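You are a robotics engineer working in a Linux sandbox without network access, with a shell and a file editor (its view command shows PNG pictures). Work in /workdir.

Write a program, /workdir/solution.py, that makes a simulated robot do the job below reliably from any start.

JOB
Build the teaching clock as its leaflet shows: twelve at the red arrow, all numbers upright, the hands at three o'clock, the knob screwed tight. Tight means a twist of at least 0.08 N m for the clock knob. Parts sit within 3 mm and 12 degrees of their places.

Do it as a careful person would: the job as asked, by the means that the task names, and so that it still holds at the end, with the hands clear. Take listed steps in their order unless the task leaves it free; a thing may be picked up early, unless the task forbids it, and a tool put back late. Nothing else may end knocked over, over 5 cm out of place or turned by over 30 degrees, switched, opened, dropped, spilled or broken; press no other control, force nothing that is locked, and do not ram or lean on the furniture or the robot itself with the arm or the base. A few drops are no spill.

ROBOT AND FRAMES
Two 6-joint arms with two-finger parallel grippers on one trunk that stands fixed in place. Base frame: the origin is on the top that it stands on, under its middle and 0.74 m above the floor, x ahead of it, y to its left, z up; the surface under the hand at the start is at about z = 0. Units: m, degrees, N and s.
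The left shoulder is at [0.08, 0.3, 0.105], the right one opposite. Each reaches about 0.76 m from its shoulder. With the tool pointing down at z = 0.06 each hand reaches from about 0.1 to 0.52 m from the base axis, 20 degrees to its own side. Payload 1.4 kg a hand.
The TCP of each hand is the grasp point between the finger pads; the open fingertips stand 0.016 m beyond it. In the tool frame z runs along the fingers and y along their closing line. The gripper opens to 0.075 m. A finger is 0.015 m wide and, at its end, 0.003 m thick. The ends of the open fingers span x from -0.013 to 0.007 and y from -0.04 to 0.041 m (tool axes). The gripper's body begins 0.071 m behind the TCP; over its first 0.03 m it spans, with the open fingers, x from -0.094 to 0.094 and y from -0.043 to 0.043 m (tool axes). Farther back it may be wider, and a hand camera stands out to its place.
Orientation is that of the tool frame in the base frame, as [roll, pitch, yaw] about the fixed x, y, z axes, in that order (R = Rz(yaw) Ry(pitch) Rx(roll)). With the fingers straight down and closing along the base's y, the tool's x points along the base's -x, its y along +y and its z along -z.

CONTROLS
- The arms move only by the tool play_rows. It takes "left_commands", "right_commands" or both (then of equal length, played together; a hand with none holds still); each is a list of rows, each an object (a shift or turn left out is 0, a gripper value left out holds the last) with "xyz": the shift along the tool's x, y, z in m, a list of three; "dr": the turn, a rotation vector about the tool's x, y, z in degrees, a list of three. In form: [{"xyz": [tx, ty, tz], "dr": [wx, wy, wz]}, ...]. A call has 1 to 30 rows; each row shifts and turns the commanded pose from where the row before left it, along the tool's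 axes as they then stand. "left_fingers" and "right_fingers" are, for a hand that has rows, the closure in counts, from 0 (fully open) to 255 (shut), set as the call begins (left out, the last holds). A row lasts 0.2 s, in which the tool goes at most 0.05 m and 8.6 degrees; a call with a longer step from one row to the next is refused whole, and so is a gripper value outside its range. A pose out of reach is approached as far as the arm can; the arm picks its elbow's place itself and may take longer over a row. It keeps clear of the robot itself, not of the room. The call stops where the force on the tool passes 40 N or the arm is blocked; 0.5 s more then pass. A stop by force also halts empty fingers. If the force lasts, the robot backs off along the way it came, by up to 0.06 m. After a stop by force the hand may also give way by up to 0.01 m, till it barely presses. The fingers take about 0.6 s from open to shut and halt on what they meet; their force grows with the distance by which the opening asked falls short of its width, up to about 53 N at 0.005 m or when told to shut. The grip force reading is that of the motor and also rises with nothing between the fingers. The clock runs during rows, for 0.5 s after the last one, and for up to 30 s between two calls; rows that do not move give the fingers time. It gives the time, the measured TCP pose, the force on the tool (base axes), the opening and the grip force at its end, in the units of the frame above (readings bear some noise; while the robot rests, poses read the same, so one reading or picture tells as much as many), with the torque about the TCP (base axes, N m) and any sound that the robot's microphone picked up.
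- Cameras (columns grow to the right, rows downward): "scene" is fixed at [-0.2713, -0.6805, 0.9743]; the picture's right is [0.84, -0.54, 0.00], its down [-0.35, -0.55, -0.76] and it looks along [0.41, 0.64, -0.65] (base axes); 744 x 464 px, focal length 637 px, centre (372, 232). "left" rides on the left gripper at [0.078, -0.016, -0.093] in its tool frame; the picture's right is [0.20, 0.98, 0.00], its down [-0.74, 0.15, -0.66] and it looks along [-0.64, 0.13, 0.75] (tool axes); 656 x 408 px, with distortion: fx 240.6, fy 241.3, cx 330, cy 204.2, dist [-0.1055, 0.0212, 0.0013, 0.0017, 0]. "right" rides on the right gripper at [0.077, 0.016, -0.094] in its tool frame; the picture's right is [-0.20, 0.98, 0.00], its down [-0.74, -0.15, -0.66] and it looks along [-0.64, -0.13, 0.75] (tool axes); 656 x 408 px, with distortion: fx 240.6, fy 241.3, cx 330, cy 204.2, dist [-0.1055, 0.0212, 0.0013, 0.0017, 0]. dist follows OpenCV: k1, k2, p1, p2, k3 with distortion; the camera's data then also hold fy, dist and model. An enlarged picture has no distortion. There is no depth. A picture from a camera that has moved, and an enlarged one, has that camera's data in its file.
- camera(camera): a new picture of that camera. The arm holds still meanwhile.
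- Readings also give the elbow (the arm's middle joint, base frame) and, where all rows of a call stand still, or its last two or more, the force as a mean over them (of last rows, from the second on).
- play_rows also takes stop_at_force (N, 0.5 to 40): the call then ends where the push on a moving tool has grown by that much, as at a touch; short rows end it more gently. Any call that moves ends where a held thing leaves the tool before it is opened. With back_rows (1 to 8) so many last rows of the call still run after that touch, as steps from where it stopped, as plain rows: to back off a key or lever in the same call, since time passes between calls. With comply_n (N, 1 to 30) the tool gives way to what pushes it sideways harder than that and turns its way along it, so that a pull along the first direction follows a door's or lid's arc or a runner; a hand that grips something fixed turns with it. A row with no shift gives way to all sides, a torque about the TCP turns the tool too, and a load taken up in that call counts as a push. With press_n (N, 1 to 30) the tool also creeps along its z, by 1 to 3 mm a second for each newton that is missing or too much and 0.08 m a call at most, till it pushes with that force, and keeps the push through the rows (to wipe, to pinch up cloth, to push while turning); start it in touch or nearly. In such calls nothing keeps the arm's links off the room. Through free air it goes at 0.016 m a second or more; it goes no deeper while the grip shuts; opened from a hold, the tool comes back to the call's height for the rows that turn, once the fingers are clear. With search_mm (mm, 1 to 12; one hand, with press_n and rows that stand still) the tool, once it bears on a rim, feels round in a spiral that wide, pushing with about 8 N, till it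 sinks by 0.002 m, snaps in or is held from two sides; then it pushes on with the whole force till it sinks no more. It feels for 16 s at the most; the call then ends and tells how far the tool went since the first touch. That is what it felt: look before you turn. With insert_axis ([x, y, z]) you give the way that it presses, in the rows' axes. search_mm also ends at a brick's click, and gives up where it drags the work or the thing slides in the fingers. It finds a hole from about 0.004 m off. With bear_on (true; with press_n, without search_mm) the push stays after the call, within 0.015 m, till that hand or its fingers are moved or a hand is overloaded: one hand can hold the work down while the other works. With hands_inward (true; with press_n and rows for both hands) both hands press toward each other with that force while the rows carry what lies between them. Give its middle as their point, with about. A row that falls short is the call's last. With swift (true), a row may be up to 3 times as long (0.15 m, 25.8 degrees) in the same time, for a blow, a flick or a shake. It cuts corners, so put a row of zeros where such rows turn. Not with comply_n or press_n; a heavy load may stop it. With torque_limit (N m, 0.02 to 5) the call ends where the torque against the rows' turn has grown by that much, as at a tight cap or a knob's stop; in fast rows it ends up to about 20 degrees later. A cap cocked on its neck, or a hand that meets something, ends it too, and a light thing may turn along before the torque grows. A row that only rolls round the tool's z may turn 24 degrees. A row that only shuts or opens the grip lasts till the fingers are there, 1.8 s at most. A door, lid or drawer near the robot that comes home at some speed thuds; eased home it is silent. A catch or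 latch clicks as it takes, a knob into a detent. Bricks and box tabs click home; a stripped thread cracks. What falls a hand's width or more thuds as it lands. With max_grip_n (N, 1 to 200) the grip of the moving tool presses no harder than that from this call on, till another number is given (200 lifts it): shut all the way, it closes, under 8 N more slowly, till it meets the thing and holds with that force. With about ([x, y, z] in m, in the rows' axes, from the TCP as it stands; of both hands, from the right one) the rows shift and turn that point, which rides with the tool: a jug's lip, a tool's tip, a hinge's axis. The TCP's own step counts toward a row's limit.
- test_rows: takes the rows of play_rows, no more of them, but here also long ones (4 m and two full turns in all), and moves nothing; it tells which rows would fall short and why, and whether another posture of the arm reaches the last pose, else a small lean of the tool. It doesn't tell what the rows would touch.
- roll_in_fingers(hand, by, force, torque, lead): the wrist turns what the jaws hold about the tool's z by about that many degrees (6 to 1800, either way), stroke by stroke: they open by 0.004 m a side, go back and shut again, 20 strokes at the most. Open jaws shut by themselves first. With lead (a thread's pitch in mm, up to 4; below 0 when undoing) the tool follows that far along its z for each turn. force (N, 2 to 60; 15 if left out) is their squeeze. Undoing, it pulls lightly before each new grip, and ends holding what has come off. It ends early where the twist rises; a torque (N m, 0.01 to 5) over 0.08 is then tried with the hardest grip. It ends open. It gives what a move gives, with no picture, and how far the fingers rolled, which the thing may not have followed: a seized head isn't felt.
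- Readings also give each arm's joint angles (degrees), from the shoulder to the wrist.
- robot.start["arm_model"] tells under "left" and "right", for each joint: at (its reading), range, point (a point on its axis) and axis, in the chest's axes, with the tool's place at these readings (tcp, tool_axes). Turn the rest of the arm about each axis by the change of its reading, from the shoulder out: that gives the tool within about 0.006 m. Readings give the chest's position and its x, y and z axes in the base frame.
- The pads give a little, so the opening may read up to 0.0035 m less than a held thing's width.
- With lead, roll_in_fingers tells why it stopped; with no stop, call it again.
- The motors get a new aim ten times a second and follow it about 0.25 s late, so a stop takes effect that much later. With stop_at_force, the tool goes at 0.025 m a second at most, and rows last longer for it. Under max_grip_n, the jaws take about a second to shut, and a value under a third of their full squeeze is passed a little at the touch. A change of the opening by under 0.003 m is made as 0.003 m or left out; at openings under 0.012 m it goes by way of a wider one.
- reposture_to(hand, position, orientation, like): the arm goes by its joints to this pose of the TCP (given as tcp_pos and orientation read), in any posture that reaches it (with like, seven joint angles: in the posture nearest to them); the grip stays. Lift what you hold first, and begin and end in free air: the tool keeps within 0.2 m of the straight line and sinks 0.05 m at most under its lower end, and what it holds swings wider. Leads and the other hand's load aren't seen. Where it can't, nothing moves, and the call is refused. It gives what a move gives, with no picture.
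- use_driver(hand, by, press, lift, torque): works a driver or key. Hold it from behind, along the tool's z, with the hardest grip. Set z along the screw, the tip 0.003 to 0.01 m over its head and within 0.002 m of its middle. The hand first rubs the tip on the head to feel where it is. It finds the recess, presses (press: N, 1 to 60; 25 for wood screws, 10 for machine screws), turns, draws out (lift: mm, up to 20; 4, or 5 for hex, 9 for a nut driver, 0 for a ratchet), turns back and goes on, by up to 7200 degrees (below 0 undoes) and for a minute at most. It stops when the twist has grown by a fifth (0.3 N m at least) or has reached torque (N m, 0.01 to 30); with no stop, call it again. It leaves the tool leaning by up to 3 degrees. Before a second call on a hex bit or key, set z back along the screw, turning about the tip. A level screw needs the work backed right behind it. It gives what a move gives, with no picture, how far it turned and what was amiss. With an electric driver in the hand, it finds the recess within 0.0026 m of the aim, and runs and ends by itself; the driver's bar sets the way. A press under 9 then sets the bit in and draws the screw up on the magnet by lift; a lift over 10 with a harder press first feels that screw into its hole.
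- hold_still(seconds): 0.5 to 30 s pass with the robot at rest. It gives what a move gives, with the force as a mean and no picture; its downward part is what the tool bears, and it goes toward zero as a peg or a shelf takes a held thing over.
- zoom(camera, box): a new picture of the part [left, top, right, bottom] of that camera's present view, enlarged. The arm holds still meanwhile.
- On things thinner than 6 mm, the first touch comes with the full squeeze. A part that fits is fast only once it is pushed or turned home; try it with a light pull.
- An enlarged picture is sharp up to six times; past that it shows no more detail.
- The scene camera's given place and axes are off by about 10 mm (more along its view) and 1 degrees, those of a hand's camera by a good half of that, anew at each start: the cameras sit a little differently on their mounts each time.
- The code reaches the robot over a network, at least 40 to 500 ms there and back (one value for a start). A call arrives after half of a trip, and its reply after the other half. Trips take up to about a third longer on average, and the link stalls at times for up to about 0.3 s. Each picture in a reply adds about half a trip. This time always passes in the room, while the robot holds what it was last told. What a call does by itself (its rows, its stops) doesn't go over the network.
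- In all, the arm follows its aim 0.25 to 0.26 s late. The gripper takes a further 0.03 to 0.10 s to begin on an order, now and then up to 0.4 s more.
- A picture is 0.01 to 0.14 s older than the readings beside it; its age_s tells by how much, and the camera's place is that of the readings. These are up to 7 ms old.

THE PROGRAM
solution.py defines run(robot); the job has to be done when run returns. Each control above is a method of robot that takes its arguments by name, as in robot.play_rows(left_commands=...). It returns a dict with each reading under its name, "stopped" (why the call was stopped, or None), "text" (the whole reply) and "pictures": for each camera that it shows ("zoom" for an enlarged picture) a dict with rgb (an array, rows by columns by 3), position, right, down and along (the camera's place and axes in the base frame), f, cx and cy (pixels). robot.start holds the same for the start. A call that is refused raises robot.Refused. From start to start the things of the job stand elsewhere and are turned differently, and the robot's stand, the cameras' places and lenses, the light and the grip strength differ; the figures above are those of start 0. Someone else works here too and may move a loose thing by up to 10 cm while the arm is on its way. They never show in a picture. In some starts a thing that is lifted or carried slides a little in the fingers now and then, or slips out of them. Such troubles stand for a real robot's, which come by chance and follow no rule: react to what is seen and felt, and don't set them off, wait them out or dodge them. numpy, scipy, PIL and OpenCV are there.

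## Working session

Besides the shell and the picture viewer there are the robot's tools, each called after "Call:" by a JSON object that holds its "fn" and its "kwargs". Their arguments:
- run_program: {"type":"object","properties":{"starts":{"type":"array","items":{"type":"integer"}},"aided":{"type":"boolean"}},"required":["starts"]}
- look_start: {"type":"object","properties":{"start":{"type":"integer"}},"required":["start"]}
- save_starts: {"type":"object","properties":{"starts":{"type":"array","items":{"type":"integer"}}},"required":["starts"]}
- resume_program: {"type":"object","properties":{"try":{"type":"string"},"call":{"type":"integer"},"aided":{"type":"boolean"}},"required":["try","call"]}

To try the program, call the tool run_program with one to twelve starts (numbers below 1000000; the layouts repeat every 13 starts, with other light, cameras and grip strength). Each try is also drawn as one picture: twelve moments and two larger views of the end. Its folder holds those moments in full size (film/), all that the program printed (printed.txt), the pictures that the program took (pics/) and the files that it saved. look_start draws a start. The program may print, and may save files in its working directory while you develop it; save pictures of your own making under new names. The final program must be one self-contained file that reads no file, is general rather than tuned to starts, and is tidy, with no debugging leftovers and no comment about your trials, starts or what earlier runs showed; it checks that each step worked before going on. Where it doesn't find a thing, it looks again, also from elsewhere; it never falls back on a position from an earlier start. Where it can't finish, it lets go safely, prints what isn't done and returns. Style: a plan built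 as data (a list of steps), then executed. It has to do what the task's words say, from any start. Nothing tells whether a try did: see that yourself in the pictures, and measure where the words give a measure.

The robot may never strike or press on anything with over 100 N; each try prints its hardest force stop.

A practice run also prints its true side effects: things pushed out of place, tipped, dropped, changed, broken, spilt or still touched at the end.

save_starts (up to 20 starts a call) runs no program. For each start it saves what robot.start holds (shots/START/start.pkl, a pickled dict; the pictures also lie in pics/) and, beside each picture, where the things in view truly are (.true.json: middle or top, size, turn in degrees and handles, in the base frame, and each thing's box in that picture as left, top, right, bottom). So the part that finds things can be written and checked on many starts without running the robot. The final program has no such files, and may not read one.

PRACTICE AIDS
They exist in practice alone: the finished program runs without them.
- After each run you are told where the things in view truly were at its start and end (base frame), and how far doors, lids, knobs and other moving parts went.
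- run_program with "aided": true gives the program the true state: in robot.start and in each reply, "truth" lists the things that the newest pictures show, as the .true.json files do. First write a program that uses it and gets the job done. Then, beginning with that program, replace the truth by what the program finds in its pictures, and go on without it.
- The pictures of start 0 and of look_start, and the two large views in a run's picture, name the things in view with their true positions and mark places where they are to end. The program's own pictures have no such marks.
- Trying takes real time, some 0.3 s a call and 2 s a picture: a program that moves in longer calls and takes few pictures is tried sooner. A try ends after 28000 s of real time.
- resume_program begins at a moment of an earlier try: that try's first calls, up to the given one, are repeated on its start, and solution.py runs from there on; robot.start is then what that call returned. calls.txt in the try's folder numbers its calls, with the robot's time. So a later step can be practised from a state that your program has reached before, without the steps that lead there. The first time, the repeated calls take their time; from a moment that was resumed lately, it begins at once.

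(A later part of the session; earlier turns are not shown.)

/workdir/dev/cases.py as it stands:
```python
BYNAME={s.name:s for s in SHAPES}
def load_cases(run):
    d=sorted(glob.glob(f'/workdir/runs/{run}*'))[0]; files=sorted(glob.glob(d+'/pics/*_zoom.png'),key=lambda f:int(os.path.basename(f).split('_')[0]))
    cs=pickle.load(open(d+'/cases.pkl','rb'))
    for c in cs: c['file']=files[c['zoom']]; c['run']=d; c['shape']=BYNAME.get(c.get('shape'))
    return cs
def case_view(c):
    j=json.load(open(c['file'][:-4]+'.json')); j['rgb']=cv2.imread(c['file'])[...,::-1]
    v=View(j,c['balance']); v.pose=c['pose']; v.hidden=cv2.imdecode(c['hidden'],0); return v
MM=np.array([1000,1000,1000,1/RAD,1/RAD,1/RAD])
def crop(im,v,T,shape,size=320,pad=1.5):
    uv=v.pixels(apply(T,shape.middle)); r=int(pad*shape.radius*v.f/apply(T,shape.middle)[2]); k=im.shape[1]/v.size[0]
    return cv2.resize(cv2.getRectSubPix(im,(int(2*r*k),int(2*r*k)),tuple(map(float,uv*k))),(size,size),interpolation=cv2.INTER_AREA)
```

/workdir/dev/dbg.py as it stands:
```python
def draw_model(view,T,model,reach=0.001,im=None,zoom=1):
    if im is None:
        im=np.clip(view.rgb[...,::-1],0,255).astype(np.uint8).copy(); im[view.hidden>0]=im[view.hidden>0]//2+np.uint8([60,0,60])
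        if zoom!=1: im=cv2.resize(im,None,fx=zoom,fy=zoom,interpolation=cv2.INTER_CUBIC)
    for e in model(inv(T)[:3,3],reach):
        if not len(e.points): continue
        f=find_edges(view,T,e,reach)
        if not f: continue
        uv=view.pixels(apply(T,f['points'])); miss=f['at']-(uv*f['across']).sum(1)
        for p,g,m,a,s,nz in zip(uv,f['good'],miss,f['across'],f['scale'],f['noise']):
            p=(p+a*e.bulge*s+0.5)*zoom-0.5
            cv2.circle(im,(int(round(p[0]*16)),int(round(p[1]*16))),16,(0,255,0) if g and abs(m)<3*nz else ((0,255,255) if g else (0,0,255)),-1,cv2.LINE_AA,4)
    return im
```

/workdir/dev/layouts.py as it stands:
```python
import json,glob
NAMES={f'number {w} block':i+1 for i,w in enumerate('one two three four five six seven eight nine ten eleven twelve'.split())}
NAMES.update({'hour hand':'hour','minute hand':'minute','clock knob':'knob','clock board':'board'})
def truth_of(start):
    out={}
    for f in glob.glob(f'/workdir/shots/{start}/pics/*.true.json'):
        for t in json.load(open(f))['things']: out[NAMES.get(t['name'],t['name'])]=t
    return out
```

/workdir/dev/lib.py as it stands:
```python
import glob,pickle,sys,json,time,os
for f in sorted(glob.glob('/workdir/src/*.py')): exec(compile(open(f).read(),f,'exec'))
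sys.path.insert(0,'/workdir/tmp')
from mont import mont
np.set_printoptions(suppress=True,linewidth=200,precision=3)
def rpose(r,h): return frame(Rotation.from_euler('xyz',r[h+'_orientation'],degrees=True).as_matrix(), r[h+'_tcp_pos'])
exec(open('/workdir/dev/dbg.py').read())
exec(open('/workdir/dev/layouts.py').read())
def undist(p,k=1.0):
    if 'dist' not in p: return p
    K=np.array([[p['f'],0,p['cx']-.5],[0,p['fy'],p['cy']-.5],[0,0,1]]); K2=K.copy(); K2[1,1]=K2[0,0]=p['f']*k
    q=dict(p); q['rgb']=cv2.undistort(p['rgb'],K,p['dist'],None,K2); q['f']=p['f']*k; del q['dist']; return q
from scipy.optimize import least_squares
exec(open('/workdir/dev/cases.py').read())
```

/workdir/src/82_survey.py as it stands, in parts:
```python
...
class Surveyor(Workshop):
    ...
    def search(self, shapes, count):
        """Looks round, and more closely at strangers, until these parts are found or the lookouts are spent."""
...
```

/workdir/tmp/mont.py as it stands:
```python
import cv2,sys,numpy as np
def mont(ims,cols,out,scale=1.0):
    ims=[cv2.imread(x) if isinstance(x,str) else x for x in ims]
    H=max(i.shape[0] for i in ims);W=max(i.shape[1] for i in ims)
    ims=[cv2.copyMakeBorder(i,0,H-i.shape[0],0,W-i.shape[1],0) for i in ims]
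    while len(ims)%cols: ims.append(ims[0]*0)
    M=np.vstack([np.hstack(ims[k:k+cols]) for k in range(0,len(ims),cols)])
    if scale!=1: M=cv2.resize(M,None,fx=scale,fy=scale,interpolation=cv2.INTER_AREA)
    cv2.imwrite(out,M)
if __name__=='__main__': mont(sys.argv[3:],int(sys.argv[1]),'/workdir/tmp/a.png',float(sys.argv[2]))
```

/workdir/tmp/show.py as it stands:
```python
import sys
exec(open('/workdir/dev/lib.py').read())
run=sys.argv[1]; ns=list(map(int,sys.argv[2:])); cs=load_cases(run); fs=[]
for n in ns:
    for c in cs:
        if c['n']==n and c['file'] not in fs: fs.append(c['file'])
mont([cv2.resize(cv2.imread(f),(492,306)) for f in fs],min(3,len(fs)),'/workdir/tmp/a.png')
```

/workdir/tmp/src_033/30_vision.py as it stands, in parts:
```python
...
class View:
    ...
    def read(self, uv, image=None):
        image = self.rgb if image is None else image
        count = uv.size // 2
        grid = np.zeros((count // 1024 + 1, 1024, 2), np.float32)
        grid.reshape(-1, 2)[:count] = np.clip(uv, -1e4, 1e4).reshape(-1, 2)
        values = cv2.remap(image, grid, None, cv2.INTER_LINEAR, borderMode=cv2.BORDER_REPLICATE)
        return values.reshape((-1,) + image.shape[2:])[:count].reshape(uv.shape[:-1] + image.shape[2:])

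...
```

Call:
{"fn": "run_program", "kwargs": {"starts": [4,22], "aided": true}}

```text
start 4: the program ran to its end; ended at 1474 s after 896 calls; force stops 0; side effects: none; picture: runs/034_start4/film.png
truly, at the start (base frame, m): clock board middle [0.418, 0.078, 0.025], turned -24.0 degrees; number one block middle [0.63, -0.259, 0.013], turned -97.0 degrees; number two block middle [0.175, -0.255, 0.013], turned 113.0 degrees; number three block middle [0.645, 0.157, 0.013], turned -144.0 degrees; number four block middle [0.213, -0.18, 0.013], turned 104.0 degrees; number five block middle [0.446, -0.179, 0.013], turned 61.0 degrees; number six block middle [0.701, 0.043, 0.013], turned 147.0 degrees; number seven block middle [0.098, -0.142, 0.013], turned 161.0 degrees; number eight block middle [0.664, -0.082, 0.013], turned 74.0 degrees; number nine block middle [0.214, 0.017, 0.013], turned -150.0 degrees; number ten block middle [0.326, -0.173, 0.013], turned 106.0 degrees; number eleven block middle [0.025, -0.144, 0.013], turned -113.0 degrees; number twelve block middle [0.088, 0.024, 0.013], turned 45.0 degrees; hour hand middle [0.211, -0.071, 0.005], turned -177.0 degrees; minute hand middle [0.779, 0.078, 0.005], turned 13.0 degrees; clock knob middle [0.214, 0.196, 0.008], turned -13.0 degrees
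truly, at the end (base frame, m): clock board middle [0.41, 0.074, 0.025], turned -29.0 degrees; number one block middle [0.492, 0.122, 0.022], turned -29.0 degrees; number two block middle [0.505, 0.076, 0.022], turned -28.0 degrees; number three block middle [0.493, 0.028, 0.022], turned -29.0 degrees; number four block middle [0.459, -0.009, 0.026], turned -28.0 degrees; number five block middle [0.412, -0.021, 0.022], turned -30.0 degrees; number six block middle [0.364, -0.01, 0.022], turned -29.0 degrees; number seven block middle [0.328, 0.025, 0.022], turned -30.0 degrees; number eight block middle [0.315, 0.072, 0.022], turned -28.0 degrees; number nine block middle [0.328, 0.12, 0.022], turned -29.0 degrees; number ten block middle [0.361, 0.155, 0.022], turned -29.0 degrees; number eleven block middle [0.408, 0.169, 0.022], turned -29.0 degrees; number twelve block middle [0.456, 0.156, 0.022], turned -29.0 degrees; hour hand middle [0.424, 0.066, 0.024], turned -119.0 degrees; minute hand middle [0.426, 0.096, 0.033], turned -36.0 degrees; clock knob middle [0.41, 0.074, 0.048], turned -115.0 degrees
896 calls 343 pics 129 cpu; []

start 22: the program ran to its end; ended at 1616 s after 847 calls; force stops 0; side effects: none; picture: runs/034_start22/film.png
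truly, at the start (base frame, m): clock board middle [0.344, -0.075, 0.025], turned -5.0 degrees; number one block middle [0.279, 0.129, 0.013], turned -122.0 degrees; number two block middle [0.736, -0.039, 0.013], turned -17.0 degrees; number three block middle [0.163, 0.132, 0.013], turned 100.0 degrees; number four block middle [0.453, 0.143, 0.013], turned 166.0 degrees; number five block middle [0.168, -0.116, 0.013], turned -40.0 degrees; number six block middle [0.359, 0.129, 0.013], turned 168.0 degrees; number seven block middle [0.598, 0.074, 0.013], turned -83.0 degrees; number eight block middle [0.08, -0.032, 0.013], turned -176.0 degrees; number nine block middle [0.794, 0.075, 0.013], turned -127.0 degrees; number ten block middle [0.232, 0.213, 0.013], turned -77.0 degrees; number eleven block middle [0.428, 0.228, 0.013], turned -117.0 degrees; number twelve block middle [0.553, 0.262, 0.013], turned 63.0 degrees; hour hand middle [0.545, 0.182, 0.005], turned 7.0 degrees; minute hand middle [0.031, 0.103, 0.005], turned 170.0 degrees; clock knob middle [0.566, -0.006, 0.008], turned 148.0 degrees
truly, at the end (base frame, m): clock board middle [0.344, -0.074, 0.025], turned -7.0 degrees; number one block middle [0.4, 0.003, 0.022], turned -6.0 degrees; number two block middle [0.432, -0.036, 0.022], turned -6.0 degrees; number three block middle [0.438, -0.084, 0.022], turned -7.0 degrees; number four block middle [0.42, -0.13, 0.022], turned -7.0 degrees; number five block middle [0.382, -0.161, 0.022], turned -7.0 degrees; number six block middle [0.333, -0.168, 0.022], turned -8.0 degrees; number seven block middle [0.288, -0.149, 0.022], turned -6.0 degrees; number eight block middle [0.256, -0.111, 0.022], turned -7.0 degrees; number nine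 block middle [0.249, -0.062, 0.022], turned -7.0 degrees; number ten block middle [0.268, -0.017, 0.022], turned -7.0 degrees; number eleven block middle [0.306, 0.013, 0.022], turned -7.0 degrees; number twelve block middle [0.355, 0.021, 0.022], turned -7.0 degrees; hour hand middle [0.36, -0.075, 0.024], turned -96.0 degrees; minute hand middle [0.349, -0.047, 0.033], turned -10.0 degrees; clock knob middle [0.344, -0.074, 0.048], turned 143.0 degrees
847 calls 317 pics 127 cpu; []
```

```bash
cd /workdir; cat > tmp/moves.py <<'E'
exec(open('/workdir/dev/lib.py').read())
st,log=pickle.load(open(f'runs/{sys.argv[1]}/log.pkl','rb')); names=sys.argv[2:]; last={}
for n,(name,k,r) in enumerate(log,1):
    for t in r.get('truth') or []:
        if any(a in t['name'] for a in names):
            v=np.array([*np.array(t['centre'])*1000,t['yaw'],t['tilt']])
            if t['name'] not in last or abs(v-last[t['name']]).max()>1.5: print(n,t['name'],v); last[t['name']]=v
E
python tmp/moves.py 034_start4 board four; grep -n "STEP\|PUSH\|push\|PICK\|PUT" runs/034_start4/trace.txt | cut -c1-130 | cut -d: -f2- | head -120
```

```text
1 clock board [418.  78.  25. -24.   0.]
1 number four block [ 213. -180.   13.  104.    0.]
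202 number four block [ 213. -180.   46.  104.    0.]
203 number four block [463. -37.  93. -46.   4.]
204 number four block [477.   2.  76. -24.   1.]
207 number four block [476.   2.  38. -24.   1.]
210 number four block [476.   3.  30. -24.   0.]
213 number four block [477.   4.  38. -24.   1.]
219 number four block [478.   2.  37. -24.   0.]
225 number four block [478.   1.  32. -24.   1.]
228 number four block [477.   1.  32. -23.   6.]
229 clock board [415.  77.  25. -26.   0.]
229 number four block [468.  -2.  29. -24.   3.]
232 number four block [468.  -2.  24. -24.   6.]
233 clock board [409.  74.  25. -27.   0.]
233 number four block [460.  -7.  24. -25.   4.]
237 number four block [460.  -7.  26. -26.  16.]
885 clock board [410.  74.  25. -29.   0.]
885 number four block [459.  -9.  26. -28.  15.]
[0] STEP lift the arms clock 0.0 cpu 0.54
[10] STEP find the board clock 8.5 cpu 1.22
[12] STEP set the left camera by the board clock 8.5 cpu 2.05
[27] STEP set the right camera by the board clock 41.5 cpu 5.54
[45] STEP look for the parts clock 71.6 cpu 8.46
[86] STEP put the block 1 in its place clock 117.2 cpu 18.39
[86] PICK block 1 right width 27.14 cost 2.53
[97] PUT DOWN block 1
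[102] PICK block 1 left width 27.14 cost 0.83
[121] STEP put the block 2 in its place clock 166.8 cpu 20.31
[121] PICK block 2 right width 33.0 cost 0.83
[132] PUT DOWN block 2
[137] PICK block 2 left width 33.0 cost 0.83
[157] STEP put the block 3 in its place clock 227.2 cpu 23.61
[157] PICK block 3 left width 29.0 cost 4.56
[167] PUT DOWN block 3
[172] PICK block 3 left width 29.0 cost 0.83
[192] STEP put the block 4 in its place clock 272.0 cpu 26.87
[192] PICK block 4 right width 36.0 cost 0.21
[239] STEP put the block 5 in its place clock 350.5 cpu 28.66
[239] PICK block 5 right width 31.18 cost 0.21
[263] STEP put the block 6 in its place clock 375.2 cpu 29.55
[266] PUSH block 6 right None 9.18 [-50.   86.6   0. ] 0.0 [ 29.  67.  53.  -2.  87. -93.]
[275] push block 6 [0.705, 0.074, 0.013] 0
[275] PUSH block 6 left None 9.21 [-25.9  96.6   0. ] 0.0 [ 27.  63.  62.  -6.  98. -87.]
[283] push block 6 [0.713, 0.104, 0.013] 0
[283] PUSH block 6 left None 10.73 [-25.9  96.6   0. ] 0.0 [ 24.  62.  60.   4.  95. -94.]
[290] push block 6 [0.722, 0.133, 0.013] 0
[290] PICK hour hand left width 25.6 cost 3.64
[300] PUSH block 6 left hour hand 7.61 [-96.6 -25.9   0. ] 0.0 [  15.   60.   55.   15.   92. -104.]
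[307] push block 6 [0.685, 0.117, 0.013] 0
[307] PUT DOWN hour hand
[312] PICK block 6 left width 27.0 cost 5.37
[315] PICK block 6 left width 27.0 cost 5.37
[324] PUT DOWN block 6
[329] PICK block 6 right width 27.0 cost 0.0
[365] STEP put the block 7 in its place clock 542.3 cpu 46.89
[365] PICK block 7 right width 33.0 cost 0.21
[394] STEP put the block 8 in its place clock 578.7 cpu 48.6
[394] PICK block 8 right width 27.14 cost 3.64
[397] PICK block 8 right width 27.14 cost 4.56
[406] PUT DOWN block 8
[411] PICK block 8 right width 27.14 cost 0.21
[429] STEP put the block 9 in its place clock 623.2 cpu 50.82
[429] PICK block 9 left width 24.0 cost 0.0
[448] STEP put the block 10 in its place clock 650.7 cpu 51.51
[448] PICK block 10 right width 31.18 cost 0.0
[458] PUT DOWN block 10
[463] PICK block 10 left width 31.18 cost 0.21
[483] STEP put the block 11 in its place clock 708.4 cpu 53.91
[483] PICK block 11 left width 39.0 cost 0.8
[504] STEP put the block 12 in its place clock 739.7 cpu 54.72
[504] PICK block 12 left width 29.0 cost 0.21
[523] STEP check the blocks clock 762.0 cpu 55.75
[527] STEP bring the minute hand within reach clock 775.6 cpu 56.69
[530] PICK hour hand left width 25.6 cost 3.64
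[545] PICK hour hand left width 25.6 cost 3.64
[563] PICK hour hand right width 25.6 cost 0.0
[572] PUT DOWN hour hand
[577] PICK hour hand left width 25.6 cost 3.64
[587] PUSH minute hand left hour hand 16.89 [-86.6 -50.    0. ] 0.02 [ 16.  71.  47.  -2.  89. -86.]
[594] push minute hand [0.761, 0.062, 0.005] 0
[594] PUSH minute hand left hour hand 12.13 [-70.7 -70.7   0. ] 0.0 [ 17.  67.  52.   1.  85. -88.]
[601] push minute hand [0.747, 0.03, 0.005] 0
[601] PUSH minute hand left hour hand 11.48 [-70.7 -70.7   0. ] 0.0 [ 20.  69.  52.  -4.  91. -88.]
[608] push minute hand [0.745, 0.015, 0.005] 0
[608] PUSH minute hand left hour hand 11.9 [-50.  -86.6   0. ] 0.0 [ 18.  66.  55.  -4.  81. -89.]
[615] push minute hand [0.747, -0.005, 0.005] 0
[615] PUSH minute hand left hour hand 13.09 [-50.  -86.6   0. ] 0.0 [ 21.  69.  50.  -3.  88. -89.]
[622] push minute hand [0.749, -0.018, 0.005] 0
[622] PUSH minute hand left hour hand 14.56 [-50.  -86.6   0. ] 0.0 [ 22.  72.  46.  -2.  89. -94.]
[629] push minute hand [0.751, -0.03, 0.005] 0
[629] PUT DOWN hour hand
[634] PUSH minute hand right None 14.39 [-50.   86.6   0. ] 0.0 [17. 76. 37.  4. 89. 85.]
[642] push minute hand [0.745, 0.007, 0.005] 0
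[642] PUSH minute hand right None 13.87 [-50.   86.6   0. ] 0.0 [ 22.  78.  34.   4.  80. -91.]
[652] push minute hand [0.75, 0.025, 0.005] 0
[652] PICK hour hand left width 25.6 cost 3.64
[662] PUSH minute hand left hour hand 12.43 [-70.7 -70.7   0. ] 0.0 [ 20.  69.  48.   2.  84. -90.]
[669] push minute hand [0.732, -0.01, 0.005] 0
[669] PUSH minute hand left hour hand 10.27 [-70.7 -70.7   0. ] 0.0 [ 22.  67.  56.  -7.  87. -90.]
[676] push minute hand [0.728, -0.03, 0.005] 0
[676] PUSH minute hand left hour hand 10.41 [-50.  -86.6   0. ] 0.0 [ 24.  66.  57.  -7.  89. -91.]
[683] push minute hand [0.729, -0.049, 0.005] 0
[683] PUSH minute hand left hour hand 11.36 [-50.  -86.6   0. ] 0.0 [ 24.  69.  51.  -3.  84. -92.]
[690] push minute hand [0.731, -0.066, 0.005] 0
[690] PUSH minute hand left hour hand 12.71 [-50.  -86.6   0. ] 0.0 [ 26.  72.  46.  -3.  88. -87.]
[697] push minute hand [0.733, -0.081, 0.005] 0
[697] PUSH minute hand left hour hand 14.44 [-50.  -86.6   0. ] 0.02 [ 30.  71.  48.  -2.  91. -87.]
[704] push minute hand [0.735, -0.091, 0.005] 0
[704] PUT DOWN hour hand
[710] PUSH minute hand right None 9.99 [-96.6  25.9   0. ] 0.0 [ 12.  73.  41.   6.  57. -94.]
[719] push minute hand [0.707, -0.077, 0.005] 0
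[719] PUSH minute hand right None 8.52 [-96.6  25.9   0. ] 0.0 [ 13.  68.  48.  11.  59. -96.]
[728] push minute hand [0.683, -0.065, 0.005] 0
[728] PUSH minute hand right None 7.32 [-100.    0.    0.] 0.0 [16. 66. 51. 10. 89. 89.]
[735] push minute hand [0.66, -0.06, 0.005] 0
[735] PUSH minute hand right None 6.22 [-100.    0.    0.] 0.0 [ 17.  61.  55.  18.  88. 105.]
[742] push minute hand [0.639, -0.054, 0.005] 0
[742] STEP bring the knob within reach clock 1168.9 cpu 121.34
[744] STEP put the hour hand in its place clock 1171.8 cpu 121.4
[744] PICK hour hand left width 25.6 cost 0.21
[763] STEP put the minute hand in its place clock 1198.8 cpu 122.37
[763] PICK minute hand right width 25.6 cost 4.56
[774] PUT DOWN minute hand
[779] PICK minute hand left width 25.6 cost 0.21
[798] STEP put the knob in its place clock 1255.2 cpu 125.11
[798] PICK knob left width 27.0 cost 0.0
[816] STEP screw the knob tight clock 1277.9 cpu 126.2
[888] STEP set the hands to three o'clock clock 1450.4 cpu 127.48
[895] STEP take the hands clear clock 1469.8 cpu 128.67
```

```bash
cd /workdir; awk -F'[][]' '$2>=200 && $2<=239' runs/034_start4/trace.txt | cut -c1-170; awk -F'[][]' '$2>=523 && $2<=527' runs/034_start4/trace.txt | grep "block 4\|see_board" | cut -c1-170;  python tmp/show.py 034_start4 210 225 228 233 237 239
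```

```text
[201] see_load sup 1.0 held [ -7.6  -0.1  28.4 -15.1  -0.2 179.3] open 35.0
[202] glide right miss [-0.5 -0.1 -0.7] [0.  0.2 0.1] F [-2.1 -0.5 -1.5]
[204] follow right 3 q [  44.   55.   32.   88.  100. -113.] miss [-0.7 -0.5  2.5]
[206] see_load sup 0.84 held [ -7.7   0.   28.4 -15.3   0.  179.2] open 35.0
[206] see_board right sup 0.9 280 surprise 0.82 board [424.5  80.2 -24.2]
[206] sight_seat [ 1.4  1.2 51.6  0.4 -0.  -0.5] F [1.4 0.6 0.6]
[207] glide right miss [-1.2 -0.8  0.2] [ 0.1  0.1 -0.1] F [4.9 5.1 0.4]
[209] see_load sup 0.85 held [ -7.7   0.1  28.4 -15.3   0.1 179.2] open 35.0
[209] see_board right sup 0.9 246 surprise 0.66 board [424.4  80.1 -24.2]
[209] sight_seat [ 0.8  0.9 13.7 -0.2  0.2 -0. ] F [4.9 5.1 0.4]
[210] glide right miss [-0.5 -0.6  6.3] [-0.4 -0.2 -0. ] F [2.5 4.2 7.1]
[212] see_load sup 0.76 held [ -7.7   0.   28.3 -15.3  -0.1 179.2] open 35.0
[212] see_board right sup 0.88 226 surprise 3.63 board [425.2  78.8 -24.4]
[212] sight_seat [ 0.5  1.6  6.4 -0.1 -0.5  0.2] F [2.5 4.2 7.1]
[213] glide right miss [ 0.9  0.8 -0.2] [-0.2 -0.2 -0.1] F [-6.2 -6.2 -2. ]
[215] see_load sup 0.84 held [ -7.7   0.1  28.3 -15.2   0.2 179.2] open 35.0
[215] see_board right sup 0.86 231 surprise 0.17 board [425.4  78.7 -24.4]
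[215] sight_seat [ 1.   3.6 14.9  0.  -0.3  0.2] F [-6.2 -6.2 -2. ]
[216] glide right miss [0.7 1.5 0.9] [-0.1 -0.2  0.1] F [0.2 0.7 0.7]
[218] see_load sup 0.84 held [ -7.8   0.1  28.3 -15.3   0.2 179.2] open 35.0
[218] see_board right sup 0.89 238 surprise 0.21 board [425.5  78.7 -24.4]
[218] sight_seat [ 1.8  3.1 14.9  0.  -0.2  0.1] F [0.2 0.7 0.7]
[219] glide right miss [ 0.2  0.4 -0.4] [-0.2 -0.   0.1] F [7.2 6.5 1. ]
[221] see_load sup 0.62 held [ -7.7   0.   28.3 -15.3  -0.2 179.2] open 35.0
[221] see_board right sup 0.89 241 surprise 0.45 board [425.5  78.7 -24.4]
[221] sight_seat [ 1.9  1.6 12.6 -0.1 -0.1  0.2] F [7.2 6.5 1. ]
[222] glide right miss [ 0.2 -1.1 -1. ] [-0.2 -0.1  0.1] F [5.7 6.1 0.5]
[224] see_load sup 0.63 held [ -7.6   0.1  28.2 -15.2  -0.  179.3] open 35.0
[224] see_board right sup 0.91 249 surprise 0.52 board [425.5  78.6 -24.4]
[224] sight_seat [ 2.3  0.8 13.  -0.1 -0.2  0.1] F [5.7 6.1 0.5]
[225] glide right miss [-0.1 -0.9  7.1] [-0.3 -0.8  0.2] F [1.5 4.5 9.8]
[227] see_load sup 0.77 held [ -7.6  -0.   28.2 -15.2  -0.2 179.3] open 35.0
[227] see_board right sup 0.85 227 surprise 4.76 board [425.7  78.6 -24.5]
[227] sight_seat [ 2.9  1.2  7.8  0.2 -1.1  0.3] F [1.5 4.5 9.8]
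[228] TEXT the right tool went since the first touch: [-0.0018, -0.0008, -0.0001]
[231] see_load sup 0.89 held [ -6.1   0.2  26.2 -17.6  -0.2 178.6] open 35.0
[231] see_board right sup 0.86 255 surprise 17.93 board [419.1  79.1 -26. ]
[231] sight_seat [ 0.4 -0.5  7.5  1.7 -1.3  2.6] F [-1.5 -5.1 -1.6]
[232] TEXT the right tool went since the first touch: [-0.0005, -0.0012, 0.0012]
[235] see_load sup 0.88 held [ -6.1   0.3  26.2 -17.6  -0.2 178.6] open 35.0
[235] see_board right sup 0.85 252 surprise 19.3 board [414.5  74.2 -27.7]
[235] sight_seat [ 0.4 -0.   3.   4.2  0.2  2.8] F [-1.7 -1.6 -1.9]
[237] glide right miss [-8.8 -8.6 -2.8] [-0.3  0.6 -0. ] F [4.6 5.3 0.3]
[239] see_board right sup 0.95 277 surprise 10.13 board [415.7  73.5 -28. ]
[239] see_seated block 4 [-0.8 -2.   1.7  2.1  0.9  7.2]
[239] STEP put the block 5 in its place clock 350.5 cpu 28.66
[239] PICK block 5 right width 31.18 cost 0.21
[523] see_board left sup 0.91 163 surprise 1.5 board [413.5  75.9 -28. ]
[525] see_board left sup 0.9 353 surprise 3.99 board [414.   75.5 -27.9]
[525] see_seated block 4 [ 0.7 -2.2  0.4  1.7  0.9 -4.5]
[527] see_board left sup 0.97 341 surprise 1.2 board [413.9  75.4 -28. ]
```

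View /workdir/tmp/a.png

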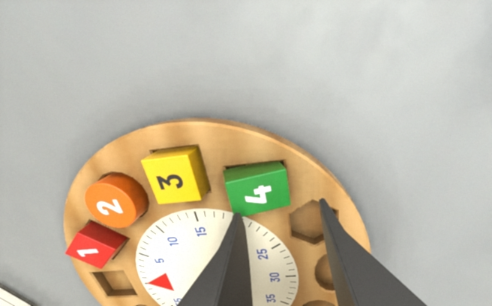

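```bash
cd /workdir; cat dev/cases.py; cat > tmp/ins.py <<'E'
import re,glob,numpy as np,sys
np.set_printoptions(suppress=True,precision=1,linewidth=200)
ok=[];bad=[]
for f in sorted(sum([glob.glob(f'/workdir/runs/{p}*/trace.txt') for p in sys.argv[1:]],[])):
    L=open(f).read().split('\n'); step=''; prev=None
    for l in L:
        if 'STEP' in l: step=l.split('STEP')[1].split(' in its')[0]; prev=None
        if 'glide' in l: g=l
        m=re.search(r'sight_seat \[(.*?)\] F',l)
        if m and 'block' in step:
            v=np.array(m.group(1).split(),float)
            if v[2]<9.5:
                (ok if v[2]<2 else bad).append(np.r_[v,prev if prev is not None else np.zeros(6)])
                if v[2]>=2: print(f.split('/')[3],l.split(']')[0],step,v,'from',prev)
            prev=v
ok=np.array(ok); print(len(ok),len(bad)); print('ok z',np.percentile(ok[:,2],[0,5,50,95,100]),'xy',np.percentile(np.hypot(ok[:,0],ok[:,1]),[50,95,100]),'tilt',np.percentile(np.hypot(ok[:,3],ok[:,4]),[50,95,100]),'yaw',np.percentile(abs(ok[:,5]),[50,95,100]),'before',np.percentile(np.hypot(ok[:,6],ok[:,7]),[50,95,100]))
E
python tmp/ins.py 026 033 034; cat src/30_vision.py | sed -n 120,281p
```

```text
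BYNAME={s.name:s for s in SHAPES}
def load_cases(run):
    d=sorted(glob.glob(f'/workdir/runs/{run}*'))[0]; files=sorted(glob.glob(d+'/pics/*_zoom.png'),key=lambda f:int(os.path.basename(f).split('_')[0]))
    cs=pickle.load(open(d+'/cases.pkl','rb'))
    for c in cs: c['file']=files[c['zoom']]; c['run']=d; c['shape']=BYNAME.get(c.get('shape'))
    return cs
def case_view(c):
    j=json.load(open(c['file'][:-4]+'.json')); j['rgb']=cv2.imread(c['file'])[...,::-1]
    v=View(j,c['balance']); v.pose=c['pose']; v.hidden=cv2.imdecode(c['hidden'],0); return v
MM=np.array([1000,1000,1000,1/RAD,1/RAD,1/RAD])
def crop(im,v,T,shape,size=320,pad=1.5):
    uv=v.pixels(apply(T,shape.middle)); r=int(pad*shape.radius*v.f/apply(T,shape.middle)[2]); k=im.shape[1]/v.size[0]
    return cv2.resize(cv2.getRectSubPix(im,(int(2*r*k),int(2*r*k)),tuple(map(float,uv*k))),(size,size),interpolation=cv2.INTER_AREA)
026_start10 [258  put the block 9 [ 0.6 -0.8  6.4  0.1 -0.5  0.4] from [ 0.2 -1.8 14.7 -0.1 -0.3  0.3]
026_start2 [142  put the block 3 [-0.6 -0.4  5.   0.7 -0.1 -0.3] from [-1.8  0.8 12.7  0.3  0.1 -0.1]
026_start2 [146  put the block 3 [-0.9 -0.   5.4  0.6  0.1  0.1] from [ 0.4 -1.1 13.1  0.2 -0.1 -0.2]
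026_start5 [147  put the block 4 [-1.9  0.5  8.   0.1  0.   0.1] from [-1.8 -0.7 14.6  0.   0.1 -0.2]
026_start5 [151  put the block 4 [-1.   0.1  7.9  0.1  0.1  0.1] from [-1.8  1.2 12.2  0.1  0.1  0.1]
026_start5 [154  put the block 4 [ 1.5 -0.2  4.4  0.6 -2.4  1.7] from [-1.   0.1  7.9  0.1  0.1  0.1]
026_start5 [157  put the block 4 [ 1.6  0.1  5.6  0.7 -2.1  2.6] from [ 1.5 -0.2  4.4  0.6 -2.4  1.7]
026_start5 [172  put the block 4 [-1.3 -0.7  8.   0.   0.5 -0. ] from [-1.6 -1.  13.8 -0.2  0.4 -0.2]
026_start6 [138  put the block 3 [-2.7 -1.   7.6 -0.2  3.1  0.5] from [-0.7  0.  15.  -0.1  0.5 -0.1]
026_start6 [144  put the block 3 [ 0.  -0.1  6.3  0.1 -0.1  0.3] from [-0.6  0.1 13.8 -0.1 -0.   0.1]
026_start6 [147  put the block 3 [ 0.8 -0.4  2.9  1.6 -0.5 -0.1] from [ 0.  -0.1  6.3  0.1 -0.1  0.3]
026_start7 [279  put the block 5 [-0.3  0.2  6.   0.  -0.1 -0.1] from [-1.5  0.4 14.4  0.1 -0.2  0.2]
026_start7 [406  put the block 11 [-0.7  0.9  6.2  0.5  0.7 -0.2] from [-0.6  0.3 14.  -0.2 -0.3 -0. ]
026_start7 [410  put the block 11 [-0.3  0.4  5.7  0.3  0.3 -0.2] from [-0.7  1.4 12.6  0.4  0.4 -0.2]
033_start0 [168  put the block 4 [ 0.7 -0.8  6.7 -0.1 -0.6  0.3] from [-0.  -0.8 14.6  0.1 -0.4  0.1]
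033_start0 [305  put the block 10 [-1.3 -0.3  6.8 -0.1  0.3 -0.1] from [ 0.   1.  12.5 -0.3 -0.2 -0.1]
033_start4 [89  put the block 1 [ 1.2  0.6  7.1  0.5 -0.3  0.1] from [-0.1 -1.3 11.8 -0.4  0.2  0.3]
033_start4 [241  put the block 4 [ 0.3  0.9  6.  -0.3 -0.7  0.2] from [ 1.   1.8 13.8  0.2  0.1 -0. ]
033_start4 [250  put the block 4 [ 2.6  0.8  7.9  0.1 -0.8  0.3] from [ 0.5  1.6 12.7 -0.3 -0.2  0.2]
033_start4 [254  put the block 4 [-1.8 -0.8  7.3  2.8 -3.4  0.6] from [ 2.6  0.8  7.9  0.1 -0.8  0.3]
033_start4 [420  put the block 6 [ 0.   0.5  2.1  0.3 -0.1  0.1] from [-0.9 -0.7 12.6 -0.1  0.3  0.1]
034_start4 [185  put the block 3 [-4.5  0.4  7.9  0.4  0.9 -0.1] from [ 1.9 -1.4 56.6 -0.3 -1.1 -0.2]
034_start4 [212  put the block 4 [ 0.5  1.6  6.4 -0.1 -0.5  0.2] from [ 0.8  0.9 13.7 -0.2  0.2 -0. ]
034_start4 [227  put the block 4 [ 2.9  1.2  7.8  0.2 -1.1  0.3] from [ 2.3  0.8 13.  -0.1 -0.2  0.1]
034_start4 [231  put the block 4 [ 0.4 -0.5  7.5  1.7 -1.3  2.6] from [ 2.9  1.2  7.8  0.2 -1.1  0.3]
034_start4 [235  put the block 4 [ 0.4 -0.   3.   4.2  0.2  2.8] from [ 0.4 -0.5  7.5  1.7 -1.3  2.6]
034_start4 [352  put the block 6 [ 2.1  2.2  8.   0.5 -0.9  0.2] from [ 2.1  1.3 13.8 -0.4  0.1 -0.1]
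034_start4 [358  put the block 6 [ 0.5  1.2  6.8  0.5 -0.4  0.3] from [ 0.2  2.3 12.6  0.1 -0.1  0.1]
034_start4 [384  put the block 7 [-0.2  2.7  7.2  1.3  0.8 -0.3] from [-0.4  2.3 14.   0.1 -0.4  0.2]
034_start4 [389  put the block 7 [-0.1  0.5  5.8  0.3  0.1 -0.2] from [ 2.  -0.6 11.2  0.1  0.1 -0.3]
163 30
ok z [-2.6 -1.8 -0.9  0.5  1.7] xy [0.7 1.3 3.1] tilt [0.3 1.  3.6] yaw [0.1 0.4 3.2] before [1.1 1.9 2.4]
    outward = lift(normals, 0.0)
    return Edges(lift(points, z), outward, np.cross((0, 0, 1), outward), *look, **more)


def find_edges(view, T, edges, reach):
    """Looks across each edge for where it truly lies; T is the thing in the camera's frame."""
    local = apply(T, edges.points)
    uv = view.pixels(local)
    along = unit(view.pixels(local + 1e-4 * edges.along @ T[:3, :3].T) - uv)
    across = along[:, ::-1] * (1, -1)
    outward = view.pixels(local + 1e-4 * edges.outward @ T[:3, :3].T) - uv
    across *= np.where((across * outward).sum(1) < 0, -1, 1)[:, None]
    scale = view.f / np.maximum(local[:, 2], 0.01)
    swell = edges.bulge * scale
    seen = (local[:, 2] > 0.02) & view.inside(uv, 5) & view.visible(uv + across * swell[:, None])
    if not seen.any():
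        return None
    uv, along, across, scale, swell = uv[seen], along[seen], across[seen], scale[seen], swell[seen]
    pitch = np.maximum(np.maximum(reach * scale / 14, 0.00012 * scale), 0.7)
    half = int(np.clip(np.ceil((reach * scale / pitch).max()), 2, 14))
    steps = np.arange(-half - 5, half + 6)
    line = uv[:, None] + across[:, None] * (swell[:, None] + pitch[:, None] * steps)[..., None]
    colours = sum(view.read(line + along[:, None] * (k * pitch)[:, None, None]) for k in (-1.2, 0, 1.2)) / 3
    value = edges.contrast(colours)
    kernel = [1, 1, 0, -1, -2, -1, 0, 1, 1] if edges.line else [1, 1, 0.7, 0, -0.7, -1, -1]
    response = ndimage.correlate1d(value, np.array(kernel) / 2.7, axis=1)[:, 5:-5]
    if response.ndim == 3:
        response = np.log1p(norm(response))
    best = np.argmax(response * (1 - 0.4 * (steps[5:-5] / half) ** 2), 1)
    rows = np.arange(len(uv))
    window = best[:, None] + np.arange(11)
    near = colours[rows[:, None], window]
    inner, outer = near[:, :2].mean(1), near[:, -2:].mean(1)
    if edges.line:
        depth = np.maximum((inner + outer).sum(1)[:, None] / 2 - near[:, 1:-1].sum(2), 0) ** 2
        fine = depth @ np.arange(-4, 5) / (depth.sum(1) + 1e-6)
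    else:
        step = inner - outer
        share = ((near[:, 2:-2] - outer[:, None]) * step[:, None]).sum(2) / ((step ** 2).sum(1)[:, None] + 1e-6)
        fine = np.clip(share, -0.3, 1.3).sum(1) - 3.5
    offset = pitch * (steps[5 + best] + fine)
    good = (response[rows, best] > 0.3) & (abs(fine) < 2) & view.visible(line[rows[:, None], window]).all(1)
    if edges.accept:
        good &= edges.accept(inner, outer)
    return {"points": edges.points[seen], "across": across, "scale": scale, "good": good,
            "at": (uv * across).sum(1) + offset, "weight": np.full(len(uv), edges.weight),
            "noise": np.maximum(0.4, edges.blur * scale)}


class Fit:
    """A thing's pose in the camera's frame, with its information matrix and its support."""

    def __init__(self, pose, information, support, count, scatter):
        self.pose, self.information = pose, information
        self.support, self.count, self.scatter = support, count, scatter


def fit_pose(view, model, T, reaches, prior=None, worth=40):
    """Pulls the model's edges onto those in the picture.

    T is the thing in the camera's frame; prior(T) gives further residuals, in units of
    their own uncertainty; all edge points together count as worth independent ones.
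    """
    probes = nudge(np.eye(6) * 1e-5)
    for reach in reaches:
        found = [find_edges(view, T, e, reach) for e in model(inv(T)[:3, 3], reach) if len(e.points)]
        found = [f for f in found if f]
        if not found:
            return None
        data = {key: np.concatenate([f[key] for f in found]) for key in found[0]}
        expected = data["weight"].sum()
        if data["good"].sum() < 12:
            return None
        data = {key: values[data["good"]] for key, values in data.items()}
        noise = data["noise"]
        limit = np.maximum(0.8 * reach * data["scale"], 3 * noise)
        trust = data["weight"] * min(1.0, worth / data["weight"].sum()) / np.maximum(noise, limit / 8) ** 2

        def misses(pose):
            return (view.pixels(apply(pose, data["points"])) * data["across"]).sum(1) - data["at"]

        for attempt in range(5):
            miss = misses(T)
            J = np.stack([misses(T @ p) - miss for p in probes], 1) / 1e-5
            cut = np.maximum(limit * (1.6 - 0.25 * attempt), 3 * noise)
            w = trust * np.maximum(1 - (miss / cut) ** 2, 0) ** 2
            information = J.T @ (w[:, None] * J)
            H, g = information + np.diag([1e2] * 3 + [1.0] * 3), J.T @ (w * miss)
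            if prior:
                extra = prior(T)
                K = np.stack([prior(T @ p) - extra for p in probes], 1) / 1e-5
                H, g = H + K.T @ K, g + K.T @ extra
            T = T @ nudge(-np.linalg.solve(H, g))
    miss = misses(T)
    close = abs(miss) < 3 * noise
    scatter = np.sqrt(np.mean((miss[close] / data["scale"][close]) ** 2)) if close.any() else 1.0
    return Fit(T, information, data["weight"][close].sum() / expected, int(close.sum()), scatter)


def near_pose(expected, shift, angle):
    """A prior that holds a pose near the expected one (tolerances along its own axes)."""
    back = inv(expected)
    tolerance = np.concatenate([np.broadcast_to(shift, 3), np.broadcast_to(angle, 3)])
    return lambda T: step_of(back @ T) / tolerance


def brightness(colours):
    """Log brightness, scaled so that a clear step is about 1."""
    return np.log(colours.sum(-1) + 20) / 0.35


def any_change(colours):
    return np.log(colours + 15) / 0.25


def is_plain(colours):
    return norm(tint(colours)) < 0.08


def is_wood(colours):
    return likeness(tint(colours), "wood") > 0.5


# ---------------------------------------------------------------------------
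# The board in a picture
# ---------------------------------------------------------------------------

def woodness(colours):
    return np.clip(tint(colours) @ TINTS["wood"] / norm(TINTS["wood"]) ** 2, 0, 1.2)


def board_model(empty):
    """Edges of the board, with the pockets of the numbers in empty."""
    def paper(inner, outer):
        return is_plain(inner) & is_plain(outer)

    def ticks(radius, directions):
        return level_edges(radius * directions, directions[:, ::-1] * (1, -1), DIAL_TOP,
                           lambda c: 2 * brightness(c), paper, line=True, weight=2.0)

    around = heading(np.arange(180) * 2 * RAD)
    minutes = heading(np.arange(60) * 6 * RAD)
    hours = np.delete(minutes[::5], 3, 0)
    dial = level_edges(DIAL_RADIUS * around, around, DIAL_TOP, lambda c: -woodness(c),
                       lambda a, b: is_plain(a) & is_wood(b) & (a.sum(1) > b.sum(1)))
    arrow = level_edges(*samples(ARROW, 0.002, 0.002), DIAL_TOP, lambda c: likeness(tint(c), "red"),
                        lambda a, b: is_plain(b))
    fixed = [dial, arrow, ticks(0.0595, hours), ticks(0.061, hours)]
    walls, facing = np.zeros((0, 2)), np.zeros((0, 2))
    for number in empty:
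        points, normals = samples(grown(OUTLINES[BLOCK_SHAPES[number - 1]], POCKET_PLAY), 0.004, 0.002)
        walls, facing = np.vstack([walls, points + pocket_centre(number)]), np.vstack([facing, normals])

    def model(eye, reach):
        away = ((eye[:2] - BOARD_RADIUS * around) * around).sum(1) < 0
        rim = level_edges(BOARD_RADIUS * around, around, np.where(away, BOARD_TOP - BOARD_BEVEL, BOARD_BEVEL),
                          woodness, lambda a, b: is_wood(a) & is_plain(b), weight=0.4)
        shown = ((walls - eye[:2]) * facing).sum(1) > 0.2 * eye[2]
        pockets = level_edges(walls[shown], facing[shown], BOARD_TOP - BOARD_BEVEL, lambda c: -2 * brightness(c),
                              lambda a, b: is_wood(a) & is_wood(b), weight=0.6)
        return fixed + [rim, pockets] + ([ticks(0.0642, minutes)] if reach < 0.0025 else [])
    return model
```

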